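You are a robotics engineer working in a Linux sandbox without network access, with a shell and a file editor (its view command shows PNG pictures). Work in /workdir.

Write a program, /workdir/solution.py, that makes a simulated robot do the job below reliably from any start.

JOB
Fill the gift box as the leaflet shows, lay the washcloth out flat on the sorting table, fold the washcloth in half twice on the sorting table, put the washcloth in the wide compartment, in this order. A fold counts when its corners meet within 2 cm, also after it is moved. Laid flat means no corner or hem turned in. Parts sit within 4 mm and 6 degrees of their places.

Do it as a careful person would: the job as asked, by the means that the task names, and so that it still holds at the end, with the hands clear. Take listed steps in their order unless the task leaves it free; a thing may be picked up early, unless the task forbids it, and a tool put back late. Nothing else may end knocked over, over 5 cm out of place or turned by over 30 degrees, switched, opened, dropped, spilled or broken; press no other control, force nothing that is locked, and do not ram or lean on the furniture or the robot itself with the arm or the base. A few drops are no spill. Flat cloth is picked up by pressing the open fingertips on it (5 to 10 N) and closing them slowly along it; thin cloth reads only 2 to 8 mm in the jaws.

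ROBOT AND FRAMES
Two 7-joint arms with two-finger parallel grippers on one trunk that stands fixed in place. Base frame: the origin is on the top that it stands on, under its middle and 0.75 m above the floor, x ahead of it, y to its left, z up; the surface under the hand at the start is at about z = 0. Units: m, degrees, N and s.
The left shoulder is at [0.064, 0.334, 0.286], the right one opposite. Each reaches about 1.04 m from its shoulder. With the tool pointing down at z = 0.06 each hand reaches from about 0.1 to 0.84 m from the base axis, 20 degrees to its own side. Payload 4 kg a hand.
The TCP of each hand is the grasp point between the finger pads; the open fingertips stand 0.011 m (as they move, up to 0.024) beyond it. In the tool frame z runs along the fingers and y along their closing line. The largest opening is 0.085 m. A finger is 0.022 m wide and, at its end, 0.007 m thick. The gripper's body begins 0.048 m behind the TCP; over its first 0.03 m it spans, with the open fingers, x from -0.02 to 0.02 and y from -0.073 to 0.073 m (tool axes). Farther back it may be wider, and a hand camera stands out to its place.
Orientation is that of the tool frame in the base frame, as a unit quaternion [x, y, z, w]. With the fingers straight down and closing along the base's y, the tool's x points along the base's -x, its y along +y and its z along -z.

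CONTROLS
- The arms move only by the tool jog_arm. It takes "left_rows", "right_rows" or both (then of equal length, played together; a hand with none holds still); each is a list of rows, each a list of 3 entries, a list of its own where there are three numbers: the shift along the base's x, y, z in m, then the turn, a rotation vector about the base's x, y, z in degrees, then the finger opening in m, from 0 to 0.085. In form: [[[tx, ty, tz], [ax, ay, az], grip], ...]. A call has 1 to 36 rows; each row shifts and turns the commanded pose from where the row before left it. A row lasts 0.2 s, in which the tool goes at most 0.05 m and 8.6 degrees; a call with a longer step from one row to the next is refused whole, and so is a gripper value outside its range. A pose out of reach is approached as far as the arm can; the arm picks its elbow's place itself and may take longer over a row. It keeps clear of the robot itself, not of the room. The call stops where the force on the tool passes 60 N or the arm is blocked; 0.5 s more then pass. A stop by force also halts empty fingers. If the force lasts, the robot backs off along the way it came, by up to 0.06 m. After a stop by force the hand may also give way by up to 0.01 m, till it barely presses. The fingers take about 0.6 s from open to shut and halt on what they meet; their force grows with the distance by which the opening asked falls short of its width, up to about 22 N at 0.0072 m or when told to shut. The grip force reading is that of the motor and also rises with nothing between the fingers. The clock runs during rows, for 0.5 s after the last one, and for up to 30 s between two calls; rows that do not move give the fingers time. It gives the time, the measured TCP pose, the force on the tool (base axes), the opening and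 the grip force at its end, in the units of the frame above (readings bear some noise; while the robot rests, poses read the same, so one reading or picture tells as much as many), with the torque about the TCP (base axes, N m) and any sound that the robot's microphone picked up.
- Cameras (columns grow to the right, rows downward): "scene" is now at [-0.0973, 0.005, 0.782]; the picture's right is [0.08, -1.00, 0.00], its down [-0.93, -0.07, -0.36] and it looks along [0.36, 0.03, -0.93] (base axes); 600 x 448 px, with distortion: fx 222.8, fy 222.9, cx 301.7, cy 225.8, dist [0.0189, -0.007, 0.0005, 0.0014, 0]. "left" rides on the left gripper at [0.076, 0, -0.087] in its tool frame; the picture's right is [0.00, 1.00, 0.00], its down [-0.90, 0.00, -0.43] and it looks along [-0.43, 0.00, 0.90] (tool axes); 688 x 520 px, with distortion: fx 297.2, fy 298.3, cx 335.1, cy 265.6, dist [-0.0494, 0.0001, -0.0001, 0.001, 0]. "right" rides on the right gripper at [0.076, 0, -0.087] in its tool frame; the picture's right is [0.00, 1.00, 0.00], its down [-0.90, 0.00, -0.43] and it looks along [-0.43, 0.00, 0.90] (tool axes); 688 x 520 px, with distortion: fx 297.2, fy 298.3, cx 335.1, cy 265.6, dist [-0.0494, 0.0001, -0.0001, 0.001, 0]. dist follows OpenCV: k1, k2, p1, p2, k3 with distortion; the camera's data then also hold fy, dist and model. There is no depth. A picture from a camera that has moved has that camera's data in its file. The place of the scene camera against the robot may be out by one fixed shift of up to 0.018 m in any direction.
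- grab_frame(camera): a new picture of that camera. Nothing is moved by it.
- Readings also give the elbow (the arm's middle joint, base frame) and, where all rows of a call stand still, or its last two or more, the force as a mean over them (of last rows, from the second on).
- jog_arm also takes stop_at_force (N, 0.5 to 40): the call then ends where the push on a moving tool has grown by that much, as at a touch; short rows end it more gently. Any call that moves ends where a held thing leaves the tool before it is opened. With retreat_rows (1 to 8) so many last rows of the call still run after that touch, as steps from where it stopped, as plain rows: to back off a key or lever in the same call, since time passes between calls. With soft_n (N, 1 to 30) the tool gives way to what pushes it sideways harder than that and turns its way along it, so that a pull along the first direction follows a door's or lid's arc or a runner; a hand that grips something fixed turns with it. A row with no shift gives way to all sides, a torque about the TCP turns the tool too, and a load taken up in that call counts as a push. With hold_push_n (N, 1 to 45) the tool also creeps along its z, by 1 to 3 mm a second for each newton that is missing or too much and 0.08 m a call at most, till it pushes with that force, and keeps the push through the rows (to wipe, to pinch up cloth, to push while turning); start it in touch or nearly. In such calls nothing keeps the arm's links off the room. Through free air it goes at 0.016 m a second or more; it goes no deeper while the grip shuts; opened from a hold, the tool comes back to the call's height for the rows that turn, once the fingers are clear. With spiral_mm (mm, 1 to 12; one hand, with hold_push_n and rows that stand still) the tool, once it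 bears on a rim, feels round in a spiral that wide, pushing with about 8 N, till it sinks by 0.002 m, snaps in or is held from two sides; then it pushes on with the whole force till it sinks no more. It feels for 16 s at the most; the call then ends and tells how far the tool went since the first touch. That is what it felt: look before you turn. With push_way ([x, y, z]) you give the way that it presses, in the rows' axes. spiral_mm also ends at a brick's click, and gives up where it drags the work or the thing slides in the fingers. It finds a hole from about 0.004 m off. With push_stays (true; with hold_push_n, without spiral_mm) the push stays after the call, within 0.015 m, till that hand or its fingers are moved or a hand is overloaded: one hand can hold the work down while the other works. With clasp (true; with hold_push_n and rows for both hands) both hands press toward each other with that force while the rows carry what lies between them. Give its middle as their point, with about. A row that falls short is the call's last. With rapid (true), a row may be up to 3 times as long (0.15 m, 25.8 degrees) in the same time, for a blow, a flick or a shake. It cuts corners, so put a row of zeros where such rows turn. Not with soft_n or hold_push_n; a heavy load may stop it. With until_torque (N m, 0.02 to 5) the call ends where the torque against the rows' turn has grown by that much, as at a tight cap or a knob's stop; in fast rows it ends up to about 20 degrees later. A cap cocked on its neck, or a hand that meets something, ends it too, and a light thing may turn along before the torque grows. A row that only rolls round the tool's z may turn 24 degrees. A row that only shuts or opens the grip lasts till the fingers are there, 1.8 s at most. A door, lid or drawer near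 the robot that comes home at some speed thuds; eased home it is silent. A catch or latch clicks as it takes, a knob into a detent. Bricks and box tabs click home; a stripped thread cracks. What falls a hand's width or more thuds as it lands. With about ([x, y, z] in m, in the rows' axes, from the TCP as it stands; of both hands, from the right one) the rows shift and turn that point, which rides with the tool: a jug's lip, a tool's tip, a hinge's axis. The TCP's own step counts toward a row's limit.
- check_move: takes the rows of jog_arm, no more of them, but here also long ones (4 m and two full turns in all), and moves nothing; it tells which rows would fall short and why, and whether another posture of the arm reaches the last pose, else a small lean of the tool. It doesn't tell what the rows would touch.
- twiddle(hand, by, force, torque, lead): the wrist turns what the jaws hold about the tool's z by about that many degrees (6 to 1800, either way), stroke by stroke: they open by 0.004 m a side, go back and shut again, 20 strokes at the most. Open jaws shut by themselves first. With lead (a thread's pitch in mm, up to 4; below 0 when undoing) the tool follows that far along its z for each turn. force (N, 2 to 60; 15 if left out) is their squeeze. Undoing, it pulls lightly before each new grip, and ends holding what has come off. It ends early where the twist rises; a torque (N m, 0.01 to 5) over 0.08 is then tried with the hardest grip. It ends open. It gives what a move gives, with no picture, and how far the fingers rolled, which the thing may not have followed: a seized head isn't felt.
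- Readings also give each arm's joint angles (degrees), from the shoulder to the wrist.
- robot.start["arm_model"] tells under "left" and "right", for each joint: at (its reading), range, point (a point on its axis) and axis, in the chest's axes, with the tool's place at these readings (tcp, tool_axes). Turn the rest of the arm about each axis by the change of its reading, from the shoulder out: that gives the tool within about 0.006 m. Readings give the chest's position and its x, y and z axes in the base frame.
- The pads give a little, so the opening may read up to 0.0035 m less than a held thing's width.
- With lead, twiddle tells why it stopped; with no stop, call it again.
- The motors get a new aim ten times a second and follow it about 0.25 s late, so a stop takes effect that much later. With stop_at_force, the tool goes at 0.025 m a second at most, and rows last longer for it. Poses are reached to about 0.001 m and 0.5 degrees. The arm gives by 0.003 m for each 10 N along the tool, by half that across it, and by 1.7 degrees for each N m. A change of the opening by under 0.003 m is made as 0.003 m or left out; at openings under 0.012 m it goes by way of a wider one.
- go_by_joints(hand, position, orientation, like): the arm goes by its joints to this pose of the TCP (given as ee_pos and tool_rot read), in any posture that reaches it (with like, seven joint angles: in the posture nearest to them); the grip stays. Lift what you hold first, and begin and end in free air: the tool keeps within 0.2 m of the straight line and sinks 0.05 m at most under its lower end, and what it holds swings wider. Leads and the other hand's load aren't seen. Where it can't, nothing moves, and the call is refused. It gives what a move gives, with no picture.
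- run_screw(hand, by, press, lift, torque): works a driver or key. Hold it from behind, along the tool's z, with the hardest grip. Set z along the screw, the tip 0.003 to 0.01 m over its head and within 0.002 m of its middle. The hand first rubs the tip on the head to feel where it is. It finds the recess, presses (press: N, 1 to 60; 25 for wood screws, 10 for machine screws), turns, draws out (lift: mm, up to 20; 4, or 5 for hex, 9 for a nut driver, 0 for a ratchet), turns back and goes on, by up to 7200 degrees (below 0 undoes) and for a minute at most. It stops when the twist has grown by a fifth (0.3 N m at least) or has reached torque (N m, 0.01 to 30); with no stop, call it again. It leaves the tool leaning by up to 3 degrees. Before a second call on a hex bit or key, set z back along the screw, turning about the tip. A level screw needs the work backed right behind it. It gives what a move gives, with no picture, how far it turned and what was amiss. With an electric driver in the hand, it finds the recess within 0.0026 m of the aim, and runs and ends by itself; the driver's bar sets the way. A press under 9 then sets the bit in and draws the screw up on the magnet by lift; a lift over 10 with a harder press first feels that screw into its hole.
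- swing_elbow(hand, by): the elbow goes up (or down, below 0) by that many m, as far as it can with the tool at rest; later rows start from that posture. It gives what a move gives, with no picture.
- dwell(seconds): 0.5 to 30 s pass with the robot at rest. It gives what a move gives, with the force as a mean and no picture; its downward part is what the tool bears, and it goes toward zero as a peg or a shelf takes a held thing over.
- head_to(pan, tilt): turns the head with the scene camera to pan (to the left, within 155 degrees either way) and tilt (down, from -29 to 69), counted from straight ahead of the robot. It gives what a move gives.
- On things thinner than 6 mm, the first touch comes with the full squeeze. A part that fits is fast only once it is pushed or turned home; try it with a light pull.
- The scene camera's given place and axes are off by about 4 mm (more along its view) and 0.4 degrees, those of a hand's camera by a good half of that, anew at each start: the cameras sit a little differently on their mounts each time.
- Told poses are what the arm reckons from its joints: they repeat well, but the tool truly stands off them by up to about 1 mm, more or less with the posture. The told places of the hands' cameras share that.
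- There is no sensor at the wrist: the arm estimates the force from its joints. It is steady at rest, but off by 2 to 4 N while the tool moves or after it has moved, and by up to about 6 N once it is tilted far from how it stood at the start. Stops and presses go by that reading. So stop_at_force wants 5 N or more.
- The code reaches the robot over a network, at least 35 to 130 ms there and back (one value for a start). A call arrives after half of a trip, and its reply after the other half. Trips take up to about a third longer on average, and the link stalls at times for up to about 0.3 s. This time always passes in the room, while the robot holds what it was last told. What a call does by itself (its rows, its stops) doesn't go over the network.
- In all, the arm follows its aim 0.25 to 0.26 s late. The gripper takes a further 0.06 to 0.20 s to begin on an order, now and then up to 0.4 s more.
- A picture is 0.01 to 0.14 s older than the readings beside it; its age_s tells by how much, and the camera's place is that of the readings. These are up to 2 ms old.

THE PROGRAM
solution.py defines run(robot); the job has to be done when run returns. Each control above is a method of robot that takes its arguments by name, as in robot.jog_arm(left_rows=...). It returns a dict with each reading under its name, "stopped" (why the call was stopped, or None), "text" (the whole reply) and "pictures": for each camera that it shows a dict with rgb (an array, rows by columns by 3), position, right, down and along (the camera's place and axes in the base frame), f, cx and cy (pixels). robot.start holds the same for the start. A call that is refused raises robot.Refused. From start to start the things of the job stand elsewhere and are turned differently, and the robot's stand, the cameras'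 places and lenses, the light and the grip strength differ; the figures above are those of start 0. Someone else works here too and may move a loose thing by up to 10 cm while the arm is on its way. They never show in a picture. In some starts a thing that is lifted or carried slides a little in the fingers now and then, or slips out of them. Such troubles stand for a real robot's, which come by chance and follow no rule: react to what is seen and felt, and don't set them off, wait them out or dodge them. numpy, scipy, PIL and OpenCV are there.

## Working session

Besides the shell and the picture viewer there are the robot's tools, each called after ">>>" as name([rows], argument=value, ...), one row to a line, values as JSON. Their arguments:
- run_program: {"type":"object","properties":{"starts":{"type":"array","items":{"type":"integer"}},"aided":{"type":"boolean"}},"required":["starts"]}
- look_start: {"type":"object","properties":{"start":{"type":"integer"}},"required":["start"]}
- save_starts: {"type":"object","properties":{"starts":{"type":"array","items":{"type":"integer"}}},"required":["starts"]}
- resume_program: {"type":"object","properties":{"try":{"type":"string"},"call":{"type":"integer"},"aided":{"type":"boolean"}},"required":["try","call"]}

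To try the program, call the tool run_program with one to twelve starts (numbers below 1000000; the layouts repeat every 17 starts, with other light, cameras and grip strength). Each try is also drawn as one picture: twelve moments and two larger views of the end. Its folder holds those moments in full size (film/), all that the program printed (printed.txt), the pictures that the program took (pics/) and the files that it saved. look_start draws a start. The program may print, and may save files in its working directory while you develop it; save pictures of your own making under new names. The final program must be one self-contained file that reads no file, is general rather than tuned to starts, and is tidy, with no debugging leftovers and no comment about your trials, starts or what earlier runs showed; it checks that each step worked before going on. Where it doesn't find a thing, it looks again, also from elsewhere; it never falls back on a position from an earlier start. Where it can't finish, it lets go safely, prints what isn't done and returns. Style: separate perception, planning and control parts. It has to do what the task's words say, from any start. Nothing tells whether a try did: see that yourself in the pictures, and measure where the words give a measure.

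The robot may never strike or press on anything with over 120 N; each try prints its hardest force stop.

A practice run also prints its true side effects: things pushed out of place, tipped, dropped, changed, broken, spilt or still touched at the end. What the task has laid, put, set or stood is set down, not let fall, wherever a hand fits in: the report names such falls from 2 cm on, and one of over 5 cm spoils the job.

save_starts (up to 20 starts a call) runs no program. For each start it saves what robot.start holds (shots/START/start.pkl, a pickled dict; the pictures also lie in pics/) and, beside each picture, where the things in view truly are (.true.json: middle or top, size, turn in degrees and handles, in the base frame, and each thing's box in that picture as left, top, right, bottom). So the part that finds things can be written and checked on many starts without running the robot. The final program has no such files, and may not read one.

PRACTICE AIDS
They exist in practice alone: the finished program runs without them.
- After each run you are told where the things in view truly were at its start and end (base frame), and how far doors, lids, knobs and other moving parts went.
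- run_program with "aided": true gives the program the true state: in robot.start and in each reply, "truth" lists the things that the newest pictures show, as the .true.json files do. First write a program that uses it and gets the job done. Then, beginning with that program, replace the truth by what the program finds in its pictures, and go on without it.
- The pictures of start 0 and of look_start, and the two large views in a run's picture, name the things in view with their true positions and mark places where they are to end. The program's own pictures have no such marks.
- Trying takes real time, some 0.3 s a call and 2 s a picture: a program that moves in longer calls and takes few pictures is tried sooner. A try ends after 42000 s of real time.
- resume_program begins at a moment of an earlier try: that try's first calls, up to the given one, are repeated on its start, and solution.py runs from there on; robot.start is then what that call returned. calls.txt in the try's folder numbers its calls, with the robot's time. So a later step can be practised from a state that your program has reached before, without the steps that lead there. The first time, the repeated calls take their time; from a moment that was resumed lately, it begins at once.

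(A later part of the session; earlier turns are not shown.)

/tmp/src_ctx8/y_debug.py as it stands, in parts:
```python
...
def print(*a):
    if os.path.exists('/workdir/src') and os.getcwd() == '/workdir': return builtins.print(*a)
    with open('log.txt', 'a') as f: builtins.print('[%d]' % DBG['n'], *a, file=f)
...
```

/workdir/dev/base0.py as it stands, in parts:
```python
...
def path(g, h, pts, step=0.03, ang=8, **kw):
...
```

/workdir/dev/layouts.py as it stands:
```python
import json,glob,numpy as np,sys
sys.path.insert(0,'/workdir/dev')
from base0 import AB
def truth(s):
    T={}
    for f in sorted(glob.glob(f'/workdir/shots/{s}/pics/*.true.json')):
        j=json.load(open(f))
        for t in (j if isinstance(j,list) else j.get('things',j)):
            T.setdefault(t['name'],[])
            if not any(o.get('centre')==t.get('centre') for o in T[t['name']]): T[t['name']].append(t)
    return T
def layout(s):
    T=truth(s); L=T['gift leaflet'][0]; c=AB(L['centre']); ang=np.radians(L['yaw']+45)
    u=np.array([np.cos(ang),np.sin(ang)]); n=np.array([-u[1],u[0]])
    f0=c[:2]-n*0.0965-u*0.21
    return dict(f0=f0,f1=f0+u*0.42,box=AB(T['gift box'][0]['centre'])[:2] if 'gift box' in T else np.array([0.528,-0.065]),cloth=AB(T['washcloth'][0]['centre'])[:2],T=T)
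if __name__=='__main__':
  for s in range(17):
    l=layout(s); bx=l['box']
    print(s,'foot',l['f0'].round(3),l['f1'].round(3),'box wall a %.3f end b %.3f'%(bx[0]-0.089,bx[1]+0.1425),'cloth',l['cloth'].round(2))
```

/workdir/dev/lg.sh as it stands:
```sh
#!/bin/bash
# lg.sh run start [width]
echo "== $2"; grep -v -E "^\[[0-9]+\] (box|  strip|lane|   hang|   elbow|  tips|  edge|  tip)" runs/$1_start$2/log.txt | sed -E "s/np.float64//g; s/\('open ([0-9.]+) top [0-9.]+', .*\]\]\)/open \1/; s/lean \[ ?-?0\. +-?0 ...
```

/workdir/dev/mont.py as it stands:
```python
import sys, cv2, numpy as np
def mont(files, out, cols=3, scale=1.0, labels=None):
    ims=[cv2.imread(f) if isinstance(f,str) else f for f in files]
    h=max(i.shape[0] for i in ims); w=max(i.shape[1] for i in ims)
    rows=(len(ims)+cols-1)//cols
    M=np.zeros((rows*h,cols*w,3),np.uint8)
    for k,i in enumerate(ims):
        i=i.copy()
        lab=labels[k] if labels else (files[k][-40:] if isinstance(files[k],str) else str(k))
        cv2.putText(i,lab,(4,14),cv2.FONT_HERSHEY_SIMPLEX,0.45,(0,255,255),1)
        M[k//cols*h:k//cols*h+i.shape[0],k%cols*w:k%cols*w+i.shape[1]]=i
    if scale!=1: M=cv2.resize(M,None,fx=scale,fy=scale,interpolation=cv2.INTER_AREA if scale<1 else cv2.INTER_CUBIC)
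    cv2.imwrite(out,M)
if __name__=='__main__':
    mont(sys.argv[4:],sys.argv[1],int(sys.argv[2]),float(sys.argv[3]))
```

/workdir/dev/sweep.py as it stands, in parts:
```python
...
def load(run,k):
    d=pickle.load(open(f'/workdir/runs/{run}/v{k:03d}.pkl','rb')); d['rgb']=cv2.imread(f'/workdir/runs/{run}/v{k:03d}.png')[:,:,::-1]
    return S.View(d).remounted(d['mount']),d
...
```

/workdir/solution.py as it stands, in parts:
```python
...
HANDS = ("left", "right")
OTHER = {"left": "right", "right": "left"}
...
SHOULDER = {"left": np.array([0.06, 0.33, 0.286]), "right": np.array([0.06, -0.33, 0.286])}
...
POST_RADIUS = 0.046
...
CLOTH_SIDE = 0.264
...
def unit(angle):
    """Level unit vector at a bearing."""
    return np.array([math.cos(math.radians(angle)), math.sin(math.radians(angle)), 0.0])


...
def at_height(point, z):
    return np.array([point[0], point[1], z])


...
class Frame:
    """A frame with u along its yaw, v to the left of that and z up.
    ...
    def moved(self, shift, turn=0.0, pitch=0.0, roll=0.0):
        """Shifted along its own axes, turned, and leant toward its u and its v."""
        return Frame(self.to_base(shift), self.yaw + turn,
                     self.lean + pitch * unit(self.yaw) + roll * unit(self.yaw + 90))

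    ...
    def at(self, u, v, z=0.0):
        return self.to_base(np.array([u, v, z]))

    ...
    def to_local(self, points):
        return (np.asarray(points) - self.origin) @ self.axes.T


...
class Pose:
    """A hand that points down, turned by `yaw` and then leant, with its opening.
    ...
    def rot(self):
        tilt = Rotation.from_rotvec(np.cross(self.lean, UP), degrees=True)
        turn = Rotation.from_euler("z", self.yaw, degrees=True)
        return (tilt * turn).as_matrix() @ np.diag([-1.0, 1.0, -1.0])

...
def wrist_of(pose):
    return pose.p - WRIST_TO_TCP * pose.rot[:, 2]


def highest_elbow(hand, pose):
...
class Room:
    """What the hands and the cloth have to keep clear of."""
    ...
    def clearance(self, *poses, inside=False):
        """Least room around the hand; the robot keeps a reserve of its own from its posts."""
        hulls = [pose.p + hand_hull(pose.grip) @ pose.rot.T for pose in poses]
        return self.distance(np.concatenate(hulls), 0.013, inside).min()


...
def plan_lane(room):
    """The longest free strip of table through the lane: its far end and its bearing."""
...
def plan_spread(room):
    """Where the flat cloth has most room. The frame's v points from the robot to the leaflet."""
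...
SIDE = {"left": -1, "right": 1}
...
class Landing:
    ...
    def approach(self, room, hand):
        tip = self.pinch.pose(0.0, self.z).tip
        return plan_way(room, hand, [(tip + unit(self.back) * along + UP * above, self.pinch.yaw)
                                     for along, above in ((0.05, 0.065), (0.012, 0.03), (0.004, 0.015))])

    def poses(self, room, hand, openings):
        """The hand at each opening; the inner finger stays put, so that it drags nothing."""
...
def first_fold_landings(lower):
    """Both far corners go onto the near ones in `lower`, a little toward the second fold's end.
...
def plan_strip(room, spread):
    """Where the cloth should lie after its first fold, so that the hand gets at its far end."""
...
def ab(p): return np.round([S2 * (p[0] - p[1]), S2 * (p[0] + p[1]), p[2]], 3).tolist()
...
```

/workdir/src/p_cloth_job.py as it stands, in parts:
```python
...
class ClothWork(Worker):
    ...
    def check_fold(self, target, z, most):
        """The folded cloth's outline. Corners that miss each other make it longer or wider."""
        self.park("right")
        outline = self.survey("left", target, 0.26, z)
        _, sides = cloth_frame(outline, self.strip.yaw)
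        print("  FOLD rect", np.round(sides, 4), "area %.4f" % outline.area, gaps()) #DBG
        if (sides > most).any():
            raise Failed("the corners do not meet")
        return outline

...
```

```bash
cd /workdir; python3 - <<'EOF'
import pickle,re,collections
D=pickle.load(open('runs/082_start0/pairs.pkl','rb'))
c=collections.Counter(re.sub(r'[\d.]+(, \d+)*','N',t) for _,t in D)
for k,v in c.most_common(12): print(v,k[:330])
EOF
```

```text
534 every row is in reach
19 left hand would fall short: row N (row N: the arm would meet the other arm; short by N m and N degrees; another posture of the arm reaches the last pose)
17 left hand would fall short: row N (row N: the arm would meet the other arm; short by N m and N degrees; no clear posture reaches the last pose from here)
17 left hand would fall short: row N (row N: the arm would meet the other arm; short by N m and N degrees; no clear posture reaches the last pose from here; it does with the tool turned by [-N, -N, -N] degrees about the base axes)
16 left hand would fall short: row N (row N: the arm would meet the other arm; short by N m and N degrees; no clear posture reaches the last pose from here; it does with the tool turned by [-NNN] degrees about the base axes)
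15 left hand would fall short: row N (row N: the arm would meet the robot's body; short by N m and N degrees; no clear posture reaches the last pose from here)
14 left hand would fall short: row N (row N: the arm would meet the other arm; short by N m and N degrees; no clear posture reaches the last pose from here; it does with the tool turned by [-N, -NN] degrees about the base axes)
9 right hand would fall short: row N (row N: the arm would meet the other arm; short by N m and N degrees; another posture of the arm reaches the last pose)
8 left hand would fall short: row N (row N: the arm would meet the robot's body; short by N m and N degrees; no clear posture reaches the last pose from here; it does with the tool turned by [-NNN] degrees about the base axes)
8 left hand would fall short: row N (row N: the arm would meet the robot's body; short by N m and N degrees; no clear posture reaches the last pose from here; it does with the tool turned by [-NN, -N] degrees about the base axes)
7 left hand would fall short: row N (row N: the arm would meet the robot's body; short by N m and N degrees; no clear posture reaches the last pose from here; it does with the tool turned by [NNN] degrees about the base axes)
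6 left hand would fall short: row N (row N: the arm would meet the robot's body; short by N m and N degrees; no clear posture reaches the last pose from here; it does with the tool turned by [-N, -N, -N] degrees about the base axes)
```

```bash
cd /workdir; cat > tmp/fit_arms.py <<'EOF'
import sys,re,pickle,collections; sys.path.insert(0,'/workdir')
from solution import *
D=pickle.load(open('runs/082_start0/pairs.pkl','rb'))
def seg(a,b,n=12): return np.linspace(a,b,n)
def parts(h,p):
    e=highest_elbow(h,p); w=wrist_of(p)
    return dict(post=seg(at_height(SHOULDER[h],0),SHOULDER[h]),up=seg(SHOULDER[h],e,24),fore=seg(e,w,20),wrist=seg(w,p.p-0.1*p.rot[:,2],14))
res=collections.defaultdict(list); okd=collections.defaultdict(list); body=[];okb=[]
room=Room()
for steps,text in D:
    S={h:[Pose(*p) for p in steps[h]] for h in HANDS}
    fails={f[0]:f for f in re.findall(r'(left|right) hand would fall short: row (\d+)[^(]*\(row \d+: ([^;]*);',text)}
    for h in HANDS:
        k=int(fails[h][1]) if h in fails else 24; why=fails[h][2] if h in fails else 'ok'
        A,B=parts(h,S[h][k]),parts(OTHER[h],S[OTHER[h]][0])
        d={(h,a,b):np.linalg.norm(A[a][:,None]-B[b][None],axis=2).min() for a in A for b in B}
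        m=min(d,key=d.get); c=room.clearance(S[h][k])
        if 'other arm' in why: res[m].append(d[m])
        elif why=='ok': okd[m].append(d[m]); okb.append((c,h,ab(S[h][k].tip),round(S[h][k].yaw)))
        else: body.append((round(c,3),h,ab(S[h][k].tip),round(S[h][k].yaw),np.round(ab(S[h][k].lean)[:2]).tolist()))
for k in res: print('fail',k,len(res[k]),np.round(np.percentile(res[k],[0,10,50,90,97,100]),3))
for k in okd: print('ok',k,len(okd[k]),np.round(np.percentile(okd[k],[0,3,10,50]),3))
for b in sorted(body,reverse=True)[:14]: print(b)
print(np.round(np.percentile([b[0] for b in body],[0,10,50,90]),3)); print(sorted(okb)[:5])
EOF
python3 tmp/fit_arms.py
```

```text
fail ('left', 'fore', 'up') 43 [0.068 0.077 0.109 0.13  0.153 0.192]
fail ('right', 'fore', 'wrist') 17 [0.078 0.083 0.138 0.179 0.201 0.215]
fail ('left', 'wrist', 'up') 9 [0.11  0.112 0.125 0.152 0.156 0.158]
fail ('left', 'wrist', 'post') 14 [0.1   0.121 0.137 0.148 0.156 0.159]
fail ('right', 'wrist', 'wrist') 3 [0.166 0.171 0.191 0.227 0.234 0.236]
fail ('left', 'fore', 'fore') 10 [0.069 0.087 0.128 0.196 0.205 0.209]
fail ('left', 'fore', 'wrist') 7 [0.082 0.119 0.174 0.186 0.188 0.189]
fail ('left', 'wrist', 'wrist') 5 [0.198 0.199 0.216 0.248 0.253 0.255]
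fail ('left', 'wrist', 'fore') 2 [0.087 0.097 0.14  0.183 0.191 0.194]
ok ('left', 'fore', 'wrist') 120 [0.099 0.106 0.132 0.197]
ok ('right', 'fore', 'wrist') 202 [0.034 0.075 0.104 0.171]
ok ('left', 'fore', 'up') 135 [0.051 0.078 0.117 0.175]
ok ('right', 'wrist', 'fore') 23 [0.052 0.069 0.091 0.182]
ok ('right', 'wrist', 'wrist') 129 [0.117 0.13  0.166 0.227]
ok ('left', 'fore', 'fore') 51 [0.054 0.079 0.097 0.169]
ok ('right', 'up', 'fore') 50 [0.204 0.222 0.234 0.275]
ok ('right', 'up', 'wrist') 120 [0.221 0.232 0.263 0.292]
ok ('left', 'wrist', 'wrist') 61 [0.159 0.166 0.183 0.247]
ok ('left', 'wrist', 'post') 116 [0.091 0.119 0.139 0.209]
ok ('left', 'wrist', 'up') 58 [0.114 0.117 0.138 0.194]
ok ('right', 'fore', 'fore') 150 [0.075 0.128 0.168 0.255]
ok ('left', 'wrist', 'fore') 14 [0.105 0.107 0.116 0.204]
(np.float64(-0.008), 'left', [0.079, -0.084, 0.086], 95, [12.0, -1.0])
(np.float64(-0.011), 'left', [0.249, -0.049, 0.02], 136, [15.0, 15.0])
(np.float64(-0.011), 'left', [0.106, -0.018, 0.039], -16, [12.0, -8.0])
(np.float64(-0.011), 'left', [0.099, -0.087, 0.141], 41, [16.0, -2.0])
(np.float64(-0.011), 'left', [0.084, -0.015, 0.02], -7, [0.0, -0.0])
(np.float64(-0.011), 'left', [0.083, 0.035, 0.058], -1, [3.0, 2.0])
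(np.float64(-0.012), 'right', [0.301, -0.092, 0.203], 177, [1.0, 0.0])
(np.float64(-0.012), 'right', [0.274, -0.083, 0.224], 202, [13.0, 7.0])
(np.float64(-0.013), 'left', [0.196, -0.07, 0.067], 83, [1.0, 2.0])
(np.float64(-0.014), 'left', [0.203, -0.028, 0.085], 75, [-5.0, 17.0])
(np.float64(-0.014), 'left', [0.076, -0.012, 0.104], 0, [10.0, -12.0])
(np.float64(-0.014), 'left', [0.074, 0.009, 0.095], -1, [6.0, -4.0])
(np.float64(-0.014), 'left', [0.071, -0.011, 0.048], 57, [4.0, -19.0])
(np.float64(-0.014), 'left', [0.07, -0.009, 0.058], 49, [1.0, 3.0])
[-0.025 -0.024 -0.019 -0.012]
[(np.float64(-0.030530620991128597), 'left', [0.194, -0.124, 0.02], -25), (np.float64(-0.02912800014786019), 'left', [0.225, -0.124, 0.02], -21), (np.float64(-0.02899886078644775), 'left', [0.161, -0.082, 0.02], 64), (np.float64(-0.026764492053790327), 'left', [0.232, -0.053, 0.185], 58), (np.float64(-0.024727622957113525), 'left', [0.065, 0.01, 0.175], 76)]
```

```bash
cd /workdir; cat > tmp/lay17.py <<'EOF'
import sys,re,pickle,collections; sys.path.insert(0,'/workdir'); sys.path.insert(0,'/workdir/dev')
import solution; from solution import *
from layouts import truth
def room_of(s):
    T=truth(s); room=Room(); L=T['gift leaflet'][0]
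    room.leaflet=Frame(at_height(L['centre'],0)-unit(L['yaw']+90)*0.0965,L['yaw'])
    B=T['gift box'][0] if 'gift box' in T else dict(centre=[0.327,-0.419,0],yaw=-45)
    room.box=Frame(at_height(B['centre'],0),B['yaw'])
    u,v,_=room.leaflet.to_local(SHOULDER['right']); by=min(0.038,v+POST_RADIUS+CLOTH_SIDE+0.052)
    if by>=0.008: room.leaflet=room.leaflet.moved([0,by,0])
    return room,by
def footb(room,a):
    o,u=np.array(ab(room.leaflet.origin)),np.array(ab(unit(room.leaflet.yaw)*100))
    return o[1]+(a-o[0])*u[1]/u[0]
if __name__=='__main__':
  solution.print=lambda *a:None
  for s in range(17):
    room,by=room_of(s); sp=plan_spread(room); st=plan_strip(room,sp); lane=plan_lane(room)
    out=''
    for off in ((0,0),(-0.02,0.01)):
        lower={h:st.at(side*CLOTH_SIDE/2+off[0],-side*off[1]) for h,side in SIDE.items()}
        for h,l in first_fold_landings(lower).items():
            try: p=l.approach(room,h); q=l.poses(room,h,(0,0.03)); out+=' %s%s'%(np.round(ab(p[-1].lean)[:2]).astype(int).tolist(),np.round(ab(q[0].lean)[:2]).astype(int).tolist())
            except Failed: out+=' FAIL'
        out+=' |'
    print(s,'by %.3f'%by,'foot %.3f %.3f yaw %.0f'%(footb(room,0.1),footb(room,0.35),room.leaflet.yaw+45),'ends %.2f %.2f'%tuple(ab(room.leaflet.at(k*0.21,0))[0] for k in (-1,1)),'sp',ab(sp.origin)[:2],round(sp.yaw+45),'st',ab(st.origin)[:2],'lane',lane[1]+45,out)
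EOF
python3 tmp/lay17.py; for s in 126 129 131 132; do grep -h -E "lane|strip|flat True" runs/065_start$s/log.txt | sed -E 's/np.float64//g' | cut -c1-210; done
```

```text
0 by 0.038 foot 0.142 0.186 yaw 10 ends 0.11 0.53 sp [0.234, 0.003] 7 st [0.221, -0.018] lane 39  [-2, 1][0, 0] [-8, -2][-7, -7] | FAIL [-4, -7][-7, -7] |
1 by -0.010 foot 0.191 0.178 yaw -3 ends 0.17 0.59 sp [0.244, 0.011] -3 st [0.212, -0.027] lane 39  [-5, 5][-5, 1] [-8, -8][-11, -11] | FAIL [-3, -12][-4, -14] |
2 by 0.038 foot 0.230 0.163 yaw -15 ends 0.11 0.51 sp [0.265, 0.007] -9 st [0.214, -0.025] lane 36  [-21, 1][-7, 7] [-6, -10][-11, -11] | [-35, -9][-25, 25] [-17, -8][-4, -14] |
3 by 0.012 foot 0.204 0.164 yaw -9 ends 0.14 0.56 sp [0.224, 0.001] 3 st [0.214, 0.0] lane 39  FAIL [-8, -2][-1, -5] | FAIL [-7, -4][-7, -7] |
4 by 0.030 foot 0.226 0.164 yaw -14 ends 0.10 0.50 sp [0.233, 0.007] -2 st [0.223, 0.007] lane 39  [-21, 8][-4, 14] [-8, -2][-4, -4] | [-18, -18][-34, -9] [-7, -4][-7, -7] |
5 by 0.026 foot 0.134 0.210 yaw 17 ends 0.12 0.52 sp [0.232, 0.008] 14 st [0.224, -0.019] lane 39  [-19, 5][0, 0] [-8, -2][-4, -4] | FAIL [-6, -6][-7, -7] |
6 by 0.037 foot 0.152 0.183 yaw 7 ends 0.15 0.57 sp [0.234, 0.003] 7 st [0.221, -0.013] lane 39  [0, 0][0, 0] [-8, -2][-10, -3] | FAIL [-6, -6][-7, -7] |
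7 by 0.003 foot 0.139 0.192 yaw 12 ends 0.22 0.63 sp [0.235, 0.003] 9 st [0.217, -0.01] lane 39  [-2, -1][0, 0] [-8, -2][-4, -4] | FAIL [-7, -4][-7, -7] |
8 by 0.038 foot 0.144 0.192 yaw 11 ends 0.13 0.54 sp [0.23, 0.003] 8 st [0.218, -0.014] lane 39  [-2, -1][0, 0] [-8, -2][-10, -3] | FAIL [-6, -6][-7, -7] |
9 by 0.028 foot 0.184 0.166 yaw -4 ends 0.09 0.51 sp [0.256, 0.009] -4 st [0.213, -0.028] lane 39  [-3, 10][-5, 1] [-8, -8][-11, -11] | FAIL [-3, -12][-4, -14] |
10 by 0.007 foot 0.214 0.156 yaw -13 ends 0.14 0.55 sp [0.247, 0.002] -4 st [0.214, -0.036] lane 36  [-1, 3][-4, 4] [-15, -8][-11, -11] | FAIL [-14, -10][-4, -14] |
11 by 0.008 foot 0.152 0.169 yaw 4 ends 0.09 0.51 sp [0.244, 0.001] 4 st [0.216, -0.031] lane 39  [-14, -4][0, 0] [-10, -5][-3, -10] | FAIL [-8, -8][-11, -11] |
12 by 0.018 foot 0.200 0.164 yaw -8 ends 0.10 0.51 sp [0.262, 0.013] -8 st [0.217, -0.021] lane 39  [-16, 6][-7, 7] [-8, -8][-11, -11] | [-36, -10][-25, 25] [-3, -12][-4, -14] |
13 by 0.018 foot 0.154 0.181 yaw 6 ends 0.09 0.51 sp [0.229, 0.003] 6 st [0.221, -0.018] lane 39  [0, 0][0, 0] [-7, -4][-7, -7] | FAIL [-4, -7][-3, -10] |
14 by 0.015 foot 0.212 0.163 yaw -11 ends 0.17 0.58 sp [0.251, 0.008] -5 st [0.213, -0.029] lane 39  [-3, 10][-5, 1] [-8, -8][-11, -11] | FAIL [-9, -14][-4, -14] |
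15 by -0.007 foot 0.179 0.179 yaw 0 ends 0.17 0.59 sp [0.242, 0.007] 0 st [0.217, -0.033] lane 39  [1, 3][0, 0] [-8, -8][-11, -11] | FAIL [-3, -12][-4, -14] |
16 by 0.011 foot 0.221 0.164 yaw -13 ends 0.09 0.50 sp [0.247, 0.006] -4 st [0.215, -0.032] lane 36  [-2, 2][-5, 1] [-8, -8][-11, -11] | FAIL [-11, -11][-4, -14] |
[6]   strip [0.218, -0.013, 0.0] [0.028 0.025 0.029]
[6] lane [0.361, 0.106, 0.0] -6 spread [0.236, 0.005, 0.0] 8.63219951992545
[44] survey t 428.1 area 1.02 flat True ('open 1.00 top 0.018', [[0.34, 0.146, 0.01], [0.084, 0.115, 0.018], [0.103, -0.145, 0.003], [0.368, -0.115, 0.003]])
[59] survey t 599.5 area 1.03 flat True ('open 1.00 top 0.011', [[0.086, 0.118, 0.01], [0.347, 0.158, 0.003], [0.39, -0.103, 0.011], [0.125, -0.144, 0.003]])
[6]   strip [0.215, -0.036, 0.0] [0.034 0.017 0.019]
[6] lane [0.371, 0.093, 0.0] -9 spread [0.248, 0.002, 0.0] -4.29554698169477
[56] survey t 597.4 area 1.01 flat True ('open 1.00 top 0.014', [[0.107, -0.124, 0.003], [0.374, -0.142, 0.004], [0.388, 0.122, 0.011], [0.132, 0.139, 0.014]])
[108] survey t 1169.9 area 1.02 flat True ('open 1.00 top 0.017', [[0.084, -0.11, 0.004], [0.35, -0.144, 0.009], [0.385, 0.115, 0.01], [0.133, 0.144, 0.017]])
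    return self.stow(self.check_fold(self.strip.at(0.05, 0.065), 0.02, (0.165, 0.165)))
[7]   strip [0.214, -0.024, 0.0] [0.03  0.015 0.016]
[7] lane [0.361, 0.106, 0.0] -6 spread [0.259, 0.011, 0.0] -7.190850503246125
[58] survey t 601.0 area 1.02 flat True ('open 1.00 top 0.014', [[0.118, -0.108, 0.003], [0.149, 0.153, 0.003], [0.407, 0.124, 0.014], [0.385, -0.139, 0.003]])
[81] survey t 842.6 area 1.03 flat True ('open 1.00 top 0.016', [[0.115, -0.113, 0.003], [0.143, 0.153, 0.011], [0.402, 0.122, 0.016], [0.383, -0.139, 0.003]])
[115] survey t 1199.8 area 1.02 flat True ('open 1.00 top 0.016', [[0.4, 0.116, 0.012], [0.147, 0.151, 0.016], [0.1, -0.107, 0.003], [0.367, -0.145, 0.003]])
[7]   strip [0.217, -0.027, 0.0] [0.028 0.025 0.028]
[7] lane [0.361, 0.106, 0.0] -6 spread [0.234, 0.004, 0.0] 4.496299669765669
[44] survey t 462.0 area 1.02 flat True ('open 1.00 top 0.014', [[0.114, -0.135, 0.003], [0.095, 0.125, 0.013], [0.354, 0.143, 0.014], [0.38, -0.121, 0.003]])
[74] survey t 791.0 area 1.00 flat True ('open 1.00 top 0.010', [[0.322, -0.13, 0.006], [0.35, 0.131, 0.008], [0.094, 0.158, 0.01], [0.055, -0.105, 0.003]])
[108] survey t 1213.5 area 0.99 flat True ('open 0.98 top 0.017', [[0.344, 0.142, 0.006], [0.09, 0.127, 0.017], [0.089, -0.13, 0.003], [0.349, -0.119, 0.007]])
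```

```bash
cd /workdir; python3 dev/mont.py tmp/m.png 3 0.62 runs/065_start131/o041.jpg runs/065_start131/o044.jpg runs/065_start131/o051.jpg runs/065_start132/o037.jpg runs/065_start129/o033.jpg runs/065_start131/o105.jpg; grep -h -E "^\[(41|44|51)\] survey" runs/065_start131/log.txt | sed 's/np.float64//g'; grep -h -E "^\[(37)\] survey" runs/065_start132/log.txt;  grep -h -E "^\[(33)\] survey" runs/065_start129/log.txt; dev/lg.sh 065 131 160 | sed -n '/^\[41\]/,/^\[58\]/p'
```

```text
[41] survey t 417.2 area 0.99 flat False ('open 0.97 top 0.020', [[0.392, 0.1, 0.003], [0.405, -0.108, 0.003], [0.138, -0.1, 0.014], [0.15, 0.161, 0.007]])
[44] survey t 451.4 area 1.00 flat False ('open 0.98 top 0.020', [[0.39, 0.095, 0.003], [0.396, -0.115, 0.003], [0.129, -0.1, 0.013], [0.146, 0.163, 0.006]])
[51] survey t 524.1 area 1.00 flat False ('open 0.98 top 0.022', [[0.417, -0.105, 0.003], [0.148, -0.106, 0.003], [0.152, 0.153, 0.019], [0.383, 0.109, 0.003]])
[37] survey t 371.6 area 0.99 flat False ('open 0.98 top 0.018', [[0.416, -0.082, 0.003], [0.154, -0.136, 0.012], [0.098, 0.117, 0.015], [0.34, 0.114, 0.003]])
[33] survey t 337.4 area 1.00 flat False ('open 0.99 top 0.016', [[0.117, 0.173, 0.016], [0.366, 0.129, 0.003], [0.332, -0.13, 0.003], [0.068, -0.085, 0.003]])
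[41] survey t 417.2 area 0.99 flat False open 0.97
[42] pinched left z 0.0046 op 0.0041 gf 7.9 c3:27mm
[43] pinched right z 0.0069 op 0.0053 gf 6.4 c0:14mm
[44] survey t 451.4 area 1.00 flat False open 0.98
[45] pinched left z 0.0046 op 0.0036 gf 4.2 c2:25mm
[46] trail length 0.357 held c2:2mm end c0:3mm flaw 0.9
[47] pinched right z 0.0044 op 0.0053 gf 7.1 c0:81mm
[49] apex [0.332, 0.075, 0.004] len 0.249 ang 103 flaw 0.7 c3:33mm
[50] pinched right z 0.0061 op 0.0043 gf 35.0 lean [-3. -1. 0.] c3:11mm
[50] felt 0.2481 -52 False
[51] survey t 524.1 area 1.00 flat False open 0.98
[52] pinched left z 0.0061 op 0.0048 gf 7.9 lean [ -0. -10. 0.] c1:26mm
[53] trail length 0.357 held c1:2mm end c3:1mm flaw 0.2
[54] pinched right z 0.0043 op 0.0053 gf 5.9 c3:82mm
[56] apex [0.276, 0.084, 0.004] len 0.213 ang 92 flaw 0.3 c2:2mm
[57] pinched right z 0.0036 op 0.0029 gf 34.8 lean [-2. -2. 0.] c2:26mm
[57] felt 0.2481 -52 False
[58] survey t 601.0 area 1.02 flat True open 1.00
```

View /workdir/tmp/m.png

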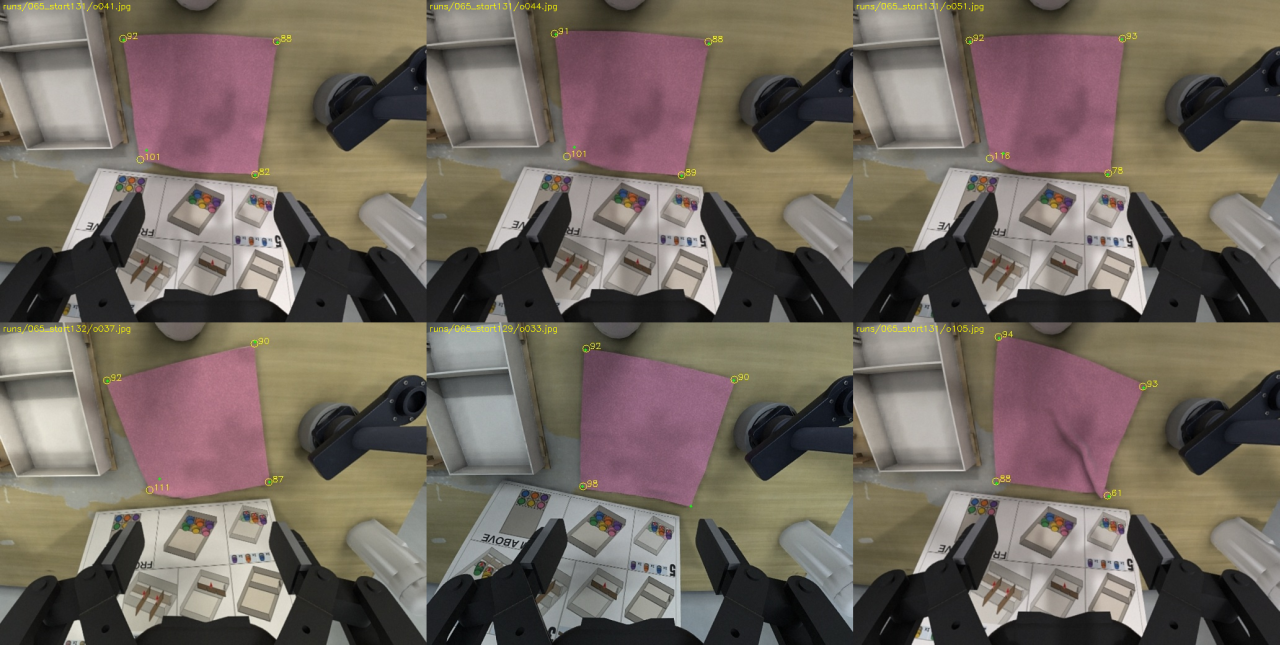

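```bash
cd /workdir; for s in 121 122 123 124 125 126 127 128 129 130; do echo -n "$s: "; grep -h -E "FOLD rect|STOWED" runs/065_start$s/log.txt | sed -E 's/^\[[0-9]+\] +//; s/FOLD rect//; s/area [0-9.]+ gap3d [0-9.]+//; s/top [0-9.]+//; s/STOWED gap3d [0-9.]+/S/; s/\[\[0, 0, [0-9]+\], /[/; s/ +/ /g' | tr '\n' '|' ; echo; done; cat dev/sub.py; cat tmp/jobs
```

```text
121:  [0.2768 0.1354] xy 0.016 W [-5, 3, 16] E [-14, -7, 20]| [0.1422 0.1401] xy 0.019 [[-6, 1, 9], [-14, 10, 16], [-1, 19, 29]]|S xy 0.022 [[-4, -7, 22], [-3, 4, 29], [16, 3, 40]] [-0.066, -0.006, 0.013]|
122:  [0.2755 0.1352] xy 0.013 W [-5, -3, 8] E [-13, 1, 24]| [0.1417 0.1327] xy 0.012 [[-3, -3, 7], [-11, 2, 9], [1, 1, 26]]|S xy 0.023 [[3, -12, 15], [-10, -6, 17], [11, -16, 34]] [-0.052, -0.002, 0.013]|
123:  [0.2762 0.1352] xy 0.017 W [-7, 8, 13] E [-15, -8, 13]| [0.1416 0.1519] xy 0.026 [[-6, 8, 10], [-15, 21, 16], [-2, 25, 27]]|S xy 0.030 [[-4, 9, 21], [-12, 28, 25], [3, 26, 36]] [-0.062, -0.023, 0.014]|
124:  [0.2751 0.1347] xy 0.018 W [-11, -2, 8] E [-11, -14, 16]| [0.1395 0.1359] xy 0.018 [[-10, -1, 7], [-9, 2, 15], [2, 13, 25]]|S xy 0.024 [[0, -14, 14], [-2, 5, 26], [15, 5, 35]] [-0.061, -0.015, 0.013]|
125:  [0.2762 0.1352] xy 0.019 W [-7, 5, 15] E [-17, -8, 22]| [0.1402 0.1365] xy 0.014 [[-10, 5, 7], [-11, 4, 13], [0, 13, 30]]|S xy 0.020 [[-1, 5, 19], [4, 1, 22], [19, 3, 40]] [-0.065, -0.017, 0.013]|
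126:  [0.2763 0.1359] xy 0.015 W [-2, -6, 10] E [-13, -7, 22]| [0.1382 0.1328] xy 0.012 [[-3, -5, 7], [-6, -6, 11], [2, 3, 23]]|S xy 0.021 [[-7, -3, 17], [-12, -2, 21], [8, -7, 30]] [-0.052, -0.007, 0.013]|
127:  [0.2755 0.134 ] xy 0.013 W [-3, 0, 17] E [-13, -3, 21]| [0.1409 0.137 ] xy 0.013 [[-3, -1, 10], [-10, 4, 12], [2, 8, 28]]|S xy 0.016 [[-5, -2, 22], [-10, 5, 22], [5, -1, 38]] [-0.056, -0.007, 0.015]|
128:  [0.2759 0.1356] xy 0.016 W [-5, 7, 14] E [-14, -7, 8]| [0.1428 0.1332] xy 0.014 [[-5, 5, 10], [-12, 5, 18], [1, 9, 29]]|S xy 0.015 [[-3, 4, 21], [-8, 8, 28], [7, 10, 40]] [-0.067, -0.004, 0.013]|
129:  [0.2755 0.1352] xy 0.019 W [-7, 0, 7] E [-15, -12, 14]| print(" ", np.round(sides, 4), "area %.4f" % outline.area, gaps()) #DBG|
130:  [0.2773 0.1349] xy 0.011 W [-1, -5, 9] E [-11, -3, 22]| [0.1409 0.1357] xy 0.011 [[-1, -5, 8], [-8, -1, 8], [2, 3, 28]]|S xy 0.026 [[10, -17, 15], [-12, -4, 18], [7, -9, 40]] [-0.053, -0.004, 0.013]|
def sub(f,a,b):
    f='/workdir/src/'+f; s=open(f).read(); assert s.count(a)==1,(f,s.count(a),a); open(f,'w').write(s.replace(a,b))
def cut(f,a,b,new=''):
    f='/workdir/src/'+f; s=open(f).read(); i=s.index(a); j=s.index(b,i) if b else len(s); open(f,'w').write(s[:i]+new+s[j:])
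[dict(run=r, aside=-0.035, lean=8, d=0.035, path=[(-0.1, 0.165, -8), (-0.07, 0.15, -8), (-0.055, 0.125, -8), (-0.02, 0.09, 0), (0.0, 0.05, 10), (0.012, 0.028, 20), (0.026, 0.023, 20)]) for r in ("065_start125", "065_start130")]
```

```bash
cd /workdir; for s in 121 123 125; do dev/lg.sh 065 $s 150 | grep -B4 "FOLD rect \[0.1"; done; n=$(grep -h "FOLD rect \[0.1" runs/065_start123/log.txt | sed -E 's/^\[([0-9]+)\].*/\1/'); python3 dev/mont.py tmp/m.png 3 0.62 $(for k in 4 3 2 1 0; do printf "runs/065_start123/o%03d.jpg " $((n-k)); done)
```

```text
[54] FOLD rect [0.2768 0.1354] area 0.0359 gap3d 0.023 xy 0.016 top 0.021 W [-5, 3, 16] E [-14, -7, 20]
[55] pinched left z 0.0061 op 0.0059 gf 33.2 lean [-6. 8. 0.] c2:67mm
[56] lower left [0.005, 0.007, 0.004] c0:8mm
[57] lower left [0.003, -0.001, 0.0] c0:5mm
[58] FOLD rect [0.1422 0.1401] area 0.0180 gap3d 0.032 xy 0.019 top 0.037 [[0, 0, 3], [-6, 1, 9], [-14, 10, 16], [-1, 19, 29]]
[42] lower right [0.0, -0.001, 0.0] c1:2mm
[43] FOLD rect [0.2762 0.1352] area 0.0355 gap3d 0.020 xy 0.017 top 0.020 W [-7, 8, 13] E [-15, -8, 13]
[44] pinched left z 0.0055 op 0.0064 gf 29.1 lean [-6. 8. 0.] c1:67mm
[45] lower left [0.007, 0.008, 0.004] c3:7mm
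[47] FOLD rect [0.1416 0.1519] area 0.0188 gap3d 0.033 xy 0.026 top 0.040 [[0, 0, 5], [-6, 8, 10], [-15, 21, 16], [-2, 25, 27]]
[23] lower right [0.001, -0.0, -0.0] c2:1mm
[24] FOLD rect [0.2762 0.1352] area 0.0352 gap3d 0.027 xy 0.019 top 0.022 W [-7, 5, 15] E [-17, -8, 22]
[25] pinched left z 0.0053 op 0.0068 gf 26.5 lean [-7. 7. 0.] c2:76mm
[26] lower left [0.007, 0.005, 0.004] c0:10mm
[28] FOLD rect [0.1402 0.1365] area 0.0174 gap3d 0.030 xy 0.014 top 0.038 [[0, 0, 3], [-10, 5, 7], [-11, 4, 13], [0, 13, 30]]
```

View /workdir/tmp/m.png

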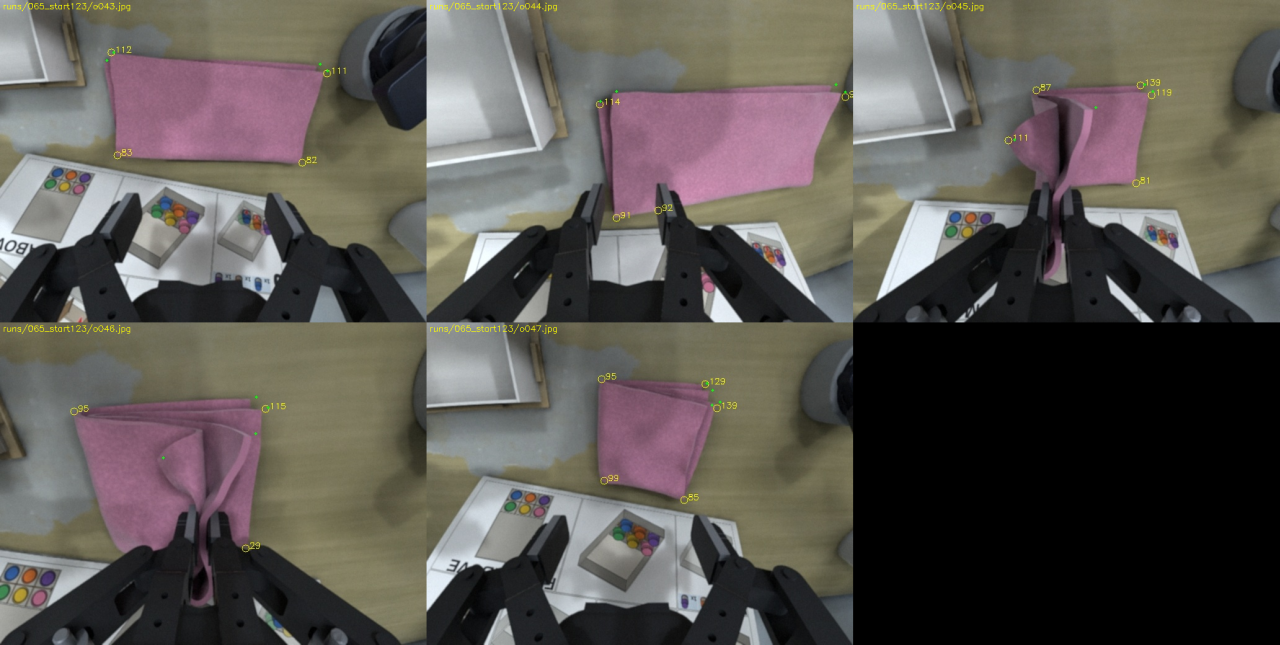

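```bash
cd /workdir; cat src/o_box_job.py src/k_box_plan.py
```

```text
# ======================================================================================
# The job: the gift box
# ======================================================================================

class BoxWork(Worker):
    """The right hand puts the parts into the box one by one."""

    # Where to look for parts and with which yaw, in the box's frame. Strips are seen at a slant.
    JAR_VANTAGES = ((0.22, -0.02, 90), (0.25, 0.08, 270), (0.05, -0.05, 90), (0.35, -0.1, 90))
    STRIP_VANTAGES = ((0.21, 0.15, 270), (0.22, -0.1, 90), (0.1, 0.05, 180), (0.3, 0.05, 0))

    def __init__(self, arms, room):
        super().__init__(arms, room)
        self.placed = []

    def note_jars(self, view):
        """Keep track of the jars that are still to be packed."""
        jars = self.room.jars
        for colour in COLOURS.keys() - {part.colour for part in self.placed}:
            known = jars[colour].origin if colour in jars else self.room.box.at(0.22, -0.07)
            for place in sorted(spot_jars(view, colour), key=lambda place: span(place, known)):
                lid = span(place, known) < 0.3 and outline_jar([view], colour, place)
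                if lid and lid_shows(view, colour, lid):
                    jars[colour] = lid
                    break

    def look_around(self, vantage=JAR_VANTAGES[0]):
        """A picture of the parts from high above."""
        u, v, turn = vantage
        box = self.room.box
        view = self.look_at("right", box.at(u, v), 0.36, [box.yaw + turn, box.yaw + turn + 180])
        self.note_jars(view)
        return view

    def find_strip(self, part):
        """Measure a strip from beside its middle, where both ends show alike."""
        for vantage in self.STRIP_VANTAGES:
            view = self.look_around(vantage)
            strip = spot_strip(view, part.length, self.room.box.at(0.2, 0.03), 0.2, self.room.box)
            print("  rough", strip and true_part(part, strip), DBG["strip_fit"].pieces) #DBG
            if strip is None:
                continue
            side = math.copysign(1, strip.to_local(view.position)[1])
            view = self.look_at("right", strip.at(0, side * 0.045), 0.14, [strip.yaw - side * 90])
            strip = fit_strip([view], part.length, strip)
            print("  fine", strip and true_part(part, strip), DBG["strip_fit"].pieces) #DBG
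            if strip:
                return strip
        raise Failed(f"the {part.name} is not in sight")

    def find_jar(self, part):
        """Measure a jar's lid from two sides."""
        for vantage in (None, *self.JAR_VANTAGES):
            if vantage:
                self.look_around(vantage)
            if part.colour not in self.room.jars:
                continue
            views, lid = [], self.room.jars[part.colour]
            for turn in (90, 180):
                yaws = [self.room.box.yaw + turn + half for half in (0, 180)]
                views.append(self.look_from("right", plan_hover(self.room, lid.origin, yaws)))
                lid = fit_lid(views, part.colour, outline_jar(views, part.colour, lid.origin))
                print("  lid", lid and (true_part(part, lid), DBG["lid_fit"].pieces)) #DBG
                if lid is None:
                    break
            else:
                upright = Frame(lid.origin, 0.0) if lid.tilt < 5 else None
                return fit_lid(views, part.colour, upright, (0.01, 0.01, 0.005, 0, 0, 0)) or lid
        raise Failed(f"the {part.name} is not in sight")

    def take(self, part, grasp, start):
        """Grip the part; returns the grasp as it came out."""
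        arms = self.arms
        pose = grasp.pose(start, grasp.wide)
        self.travel("right", pose.shifted(start.axes[2] * 0.06))
        if part.colour and not lid_shows(arms.look("right"), part.colour, start):
            raise Failed("it has been moved")
        arms.go("right", pose.shifted(start.axes[2] * 0.03))
        if arms.probe({"right": pose}, force=8.0):
            raise Failed("something is in the fingers' way")
        arms.set_grip("right", 0.0)
        print("  gripped", arms.opening("right"), arms.force("right")) #DBG
        self.check_held(part)
        return grasp.as_taken(start, arms.pose("right"))

    def holds(self, part):
        return self.arms.grip["right"] == 0 and -0.0016 < self.arms.opening("right") - part.width < 0.003

    def check_held(self, part):
        if not self.holds(part):
            raise Failed("it is not in the fingers")

    def follow_box(self):
        """Measure the box again: it stands on a loose board."""
        view, old = self.arms.look("right"), self.room.box
        fit = fit_box([view], old)
        print("  box", fit and (np.round((fit.frame.origin - old.origin) * 1e3, 1), "%.2f" % (fit.frame.yaw - old.yaw), fit.pieces)) #DBG
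        if fit is None:
            target = old.at(0, 0, BOX_RIM)
            fit = spot_box(self.look_at("right", target, 0.35, [self.arms.pose("right").yaw]), target)
            if fit is None:
                raise Failed("the box is not in sight")
        self.room.move_box(fit.frame)

    def seat(self, part, grasp, end):
        """Lower the part till it stands; where it catches, try a little to the side."""
        arms = self.arms
        for along, across in JAR_OFFSETS if part.colour else STRIP_OFFSETS:
            seat = grasp.pose(end.moved((along, across, 0)))
            if along or across:
                above = arms.pose("right").p[2] - seat.p[2] + 0.005
                arms.go("right", arms.commanded("right").raised(0.005), seat.raised(above))
            arms.creep("right", [seat], 7.0, 0.02 if part.colour else 0.0018)
            self.check_held(part)
            print("  seat %.4f" % (arms.pose("right").p[2] - seat.p[2]), along, across, arms.force("right"), bool(arms.reading["stopped"])) #DBG
            if arms.pose("right").p[2] - seat.p[2] < 0.01:
                return
        raise Failed("it does not go in")

    def let_go(self, grasp):
        loose = self.arms.commanded("right").opened(grasp.loose)
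        self.arms.go("right", loose, loose.raised(0.01), loose.raised(0.025), loose.raised(0.09))

    def carry(self, part, grasp, start, end):
        poses = plan_carry(grasp, part, start, end)
        self.arms.go("right", *poses[:2], step=0.025)
        self.arms.look("right"); print("  lifted", true_in_hand(part, grasp, start, self.arms)) #DBG
        self.arms.go("right", *poses[2:], step=0.035)
        self.check_held(part)

    def set_in(self, part, grasp, end):
        arms = self.arms
        turn = round((end.yaw - part.goal(self.room.box).yaw) / 15) * 15
        self.follow_box()
        print("  above", true_in_hand(part, grasp, end, arms)) #DBG
        end = part.goal(self.room.box).moved((0, 0, 0), turn)
        first, *entry = plan_entry(grasp, part, end)
        arms.go("right", first.raised(0.016), first.raised(0.008), step=0.02)
        if arms.creep("right", [first] + entry, force=7.0) and not part.colour:
            arms.look("right"); print("  caught", true_in_hand(part, grasp, end, arms)) #DBG
            raise Failed("it catches on the rim")
        arms.trim("right")
        self.seat(part, grasp, end)
        print("   end off", np.round(ab((arms.pose("right").p - grasp.pose(end).p) * 1e3), 1), "%.2f" % (arms.pose("right").yaw - grasp.pose(end).yaw)) #DBG
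        arms.look("right"); print("  down", true_in_hand(part, grasp, end, arms)) #DBG
        self.let_go(grasp)
        arms.look("right"); print("  placed", true_part(part, end)) #DBG
        if min(math.dist(t["centre"], end.at(0, 0, -part.height / 2)) for t in DBG["truth"][part.name]) > 0.008: raise Exception("misplaced") #DBG

    def hand_back(self, part, grasp, start):
        """Stand a part that sits askew in the fingers down, to take it anew: a strip in its
        holder, a jar in the wide compartment."""
        arms = self.arms
        if part.colour:
            start = Frame(self.room.box.at(0, WIDE_MIDDLE, BOX_FLOOR + part.height), start.yaw)
        pose, over = arms.commanded("right"), plan_carry(grasp, part, start, start)[-1]
        arms.go("right", pose.raised(over.p[2] - pose.p[2]), over, over.raised(-0.04), step=0.03)
        arms.probe({"right": grasp.pose(start)}, force=7.0)
        arms.look("right"); print("  handed back", arms.pose("right").p[2] - grasp.pose(start).p[2], true_in_hand(part, grasp, start, arms)) #DBG
        self.let_go(grasp)

    def back_off(self):
        """Open the fingers a little and draw them straight out."""
        pose = self.arms.pose("right")
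        pose = pose.opened(max(pose.grip, min(self.arms.opening("right") + 0.01, WIDE_OPEN)))
        with suppress(Stopped):
            self.arms.go("right", pose, pose.raised(max(0.0, 0.16 - pose.p[2])), step=0.025)

    def pack(self, part):
        seen = self.find_jar(part) if part.colour else self.find_strip(part)
        self.room.jars.pop(part.colour, None)
        grasp, start, end = plan_grasp(self.room, part, seen, part.goal(self.room.box))
        grasp, box = self.take(part, grasp, start), self.room.box
        try:
            self.carry(part, grasp, start, end)
            self.set_in(part, grasp, end)
        except Failed:
            if self.holds(part):
                self.hand_back(part, grasp, start.carried(box, self.room.box))
            raise
        self.placed.append(part)
        self.room.note_packed(part)

    def fill(self, parts):
        for part in parts:
            print(part.name, "t", self.arms.reading["t"]) #DBG
            for _ in range(4):
                try:
                    self.pack(part)
                    break
                except Failed as trouble:
                    print(f"The {part.name} needs another try: {trouble}")
                    self.back_off()
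                    self.arms.look("right"); print("   truth", DBG["truth"].get(part.name)) #DBG
            else:
                raise Failed(f"the {part.name} is not in the box")


# ======================================================================================
# Planning: the parts of the gift box
# ======================================================================================

CARRY_HEIGHT = 0.094

# Shifts along and across the hand's plane that are tried in turn where a part does not go in.
STRIP_OFFSETS = ((0, 0), (0, 0), (0, 0.001), (0, -0.001), (0.001, 0), (-0.001, 0), (0, 0.002), (0, -0.002))
JAR_OFFSETS = ((0, 0), (0.004, 0), (-0.004, 0), (0, 0.003), (0, -0.003))


@dataclass
class Part:
    """A strip (with a length) or a jar (with a colour), and its place in the box's frame."""
    name: str
    place: tuple
    length: float = 0.0
    colour: str = ""

    @property
    def height(self):
        return JAR_HEIGHT if self.colour else STRIP_HEIGHT

    @property
    def width(self):
        return 2 * LID_RADIUS if self.colour else STRIP_THICKNESS

    def goal(self, box):
        """The frame on its top when it is in its place."""
        u, v, turn = self.place
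        return Frame(box.at(u, v, BOX_FLOOR + self.height), box.yaw + turn)


def plan_parts(rows):
    """The parts in the order of the leaflet; `rows` are the colours that it shows."""
    inner = BOX_HALF - BOX_WALL
    u, v = (inner[0] + SLOT_OFFSET) / 2, (inner[1] + NARROW_MIDDLE) / 2 + 0.0007
    return ([Part("long strip", (0, NARROW_MIDDLE, 0), LONG_STRIP)]
            + [Part("short strip", (side * SLOT_OFFSET, NARROW_MIDDLE, 90), SHORT_STRIP)
               for side in (-1, 1)]
            + [Part(colour + " jar", (column * u, NARROW_MIDDLE + side * v, 0), colour=colour)
               for row, side in zip(rows, (1, -1)) for colour, column in zip(row, (-1, 0, 1))])


@dataclass
class Grasp:
    """The right hand on a part: fingertips `along` its u and `depth` under its top, leant along u."""
    along: float
    depth: float
    lean: float
    width: float

    def pose(self, frame, opening=0.0):
        local = Pose.from_tip((self.along, 0, -self.depth), 0.0, unit(0) * self.lean, self.width)
        return wound("right", Pose.from_rotation(frame.to_base(local.p), frame.axes.T @ local.rot,
                                                 0.0, opening))

    def as_taken(self, frame, pose):
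        """The grasp that a hand at `pose` has on the part at `frame`."""
        tip, way = frame.to_local(pose.opened(self.width).tip), frame.axes @ pose.rot[:, 2]
        return Grasp(tip[0], -tip[2], math.degrees(math.atan2(way[0], -way[2])), self.width)

    @property
    def wide(self):
        """The opening with which the fingers come onto the part."""
        return 0.010 + 1.2 * self.width

    @property
    def loose(self):
        """The opening with which they let go of it."""
        return max(0.013, self.width + 0.005)


def grasp_room(room, grasp, frame, opening):
    """Room around the hand on its way down onto `frame`; negative where it does not reach."""
    poses = [grasp.pose(frame, opening).raised(by) for by in (0, 0.03, 0.09)]
    if not all(in_reach("right", pose) for pose in poses):
        return -1.0
    return room.clearance(*poses, inside=True)


def plan_grasp(room, part, seen, goal):
    """A grasp that fits at both ends, with the part's frames there turned to suit it."""
    turns = range(0, 360, 15 if part.colour else 180)
    alongs = (0.0,) if part.length != SHORT_STRIP else (-0.032, -0.026, -0.02, 0.02, 0.026, 0.032)
    options = []
    for lean, along, turn in itertools.product(range(-40, 41, 4), alongs, turns):
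        depth = (0.024 if part.length == LONG_STRIP else 0.016) - 0.011 * abs(math.sin(math.radians(lean)))
        grasp, end = Grasp(along, depth, lean, part.width), goal.moved((0, 0, 0), turn)
        clear = grasp_room(room, grasp, end, grasp.loose)
        if clear > 0.001:
            options.append((abs(lean) + 300 * abs(along) - 2500 * min(clear, 0.008), grasp, end))
    for _, grasp, end in sorted(options, key=lambda option: option[0]):
        starts = [(min(grasp_room(room, grasp, start, grasp.wide), 0.012), start)
                  for start in (replace(seen, yaw=(end if part.colour else seen).yaw + turn)
                                for turn in turns)]
        clear, start = max(starts, key=lambda pair: pair[0] - 1e-5 * abs(
            grasp.pose(pair[1]).yaw - grasp.pose(end).yaw))
        if clear > 0.003:
            print("  grasp", part.name, grasp, "yaws %.0f %.0f" % (grasp.pose(start).yaw, grasp.pose(end).yaw), "room %.4f %.4f" % (clear, grasp_room(room, grasp, end, grasp.loose))) #DBG
            return grasp, start, end
    raise Failed(f"no room to take the {part.name}")


def plan_carry(grasp, part, start, end):
    """Poses that lift the part, turn it upright and bring it over its place."""
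    top = CARRY_HEIGHT + part.height
    first, last = grasp.pose(start), grasp.pose(end)
    turn = last.yaw - first.yaw
    over = [grasp.pose(Frame(at_height((1 - share) * start.origin + share * end.origin, top),
                             start.yaw + turned * turn))
            for share, turned in ((0.0, 0.0), (0.25, 0.5), (0.5, 1.0), (1.0, 1.0))]
    return [first.raised(0.02)] + over


def plan_entry(grasp, part, end):
    """Poses that bring the part's foot under the rim. A strip has hardly any room at its ends,
    so one end dips in first and goes up to its wall before the other follows."""
    rise = BOX_RIM - BOX_FLOOR
    if part.colour:
        return [grasp.pose(end).raised(rise + 0.004)]
    corner, pitch = np.array([-part.length / 2, 0, -part.height]), -math.degrees(0.008 / part.length)
    marks = [(0.003, 0.004, pitch), (0.003, -0.004, pitch), (-0.0008, -0.004, pitch),
             (-0.0008, -0.004, 0), (0.0, -0.0045, 0)]
    return [grasp.pose(end.moved(corner + [along, 0, rise + z], 0, pitch).moved(-corner))
            for along, z, pitch in marks]


def plan_hover(room, lid, yaws):
    """An open hand above a jar, which its camera then sees at a slant."""
    for yaw in yaws:
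        pose = plan_pose(room, "right", lid + UP * 0.075, yaw, grips=(WIDE_OPEN,), most=10)
        if pose:
            return pose
    return plan_view(room, "right", lid, 0.18, yaws)
```

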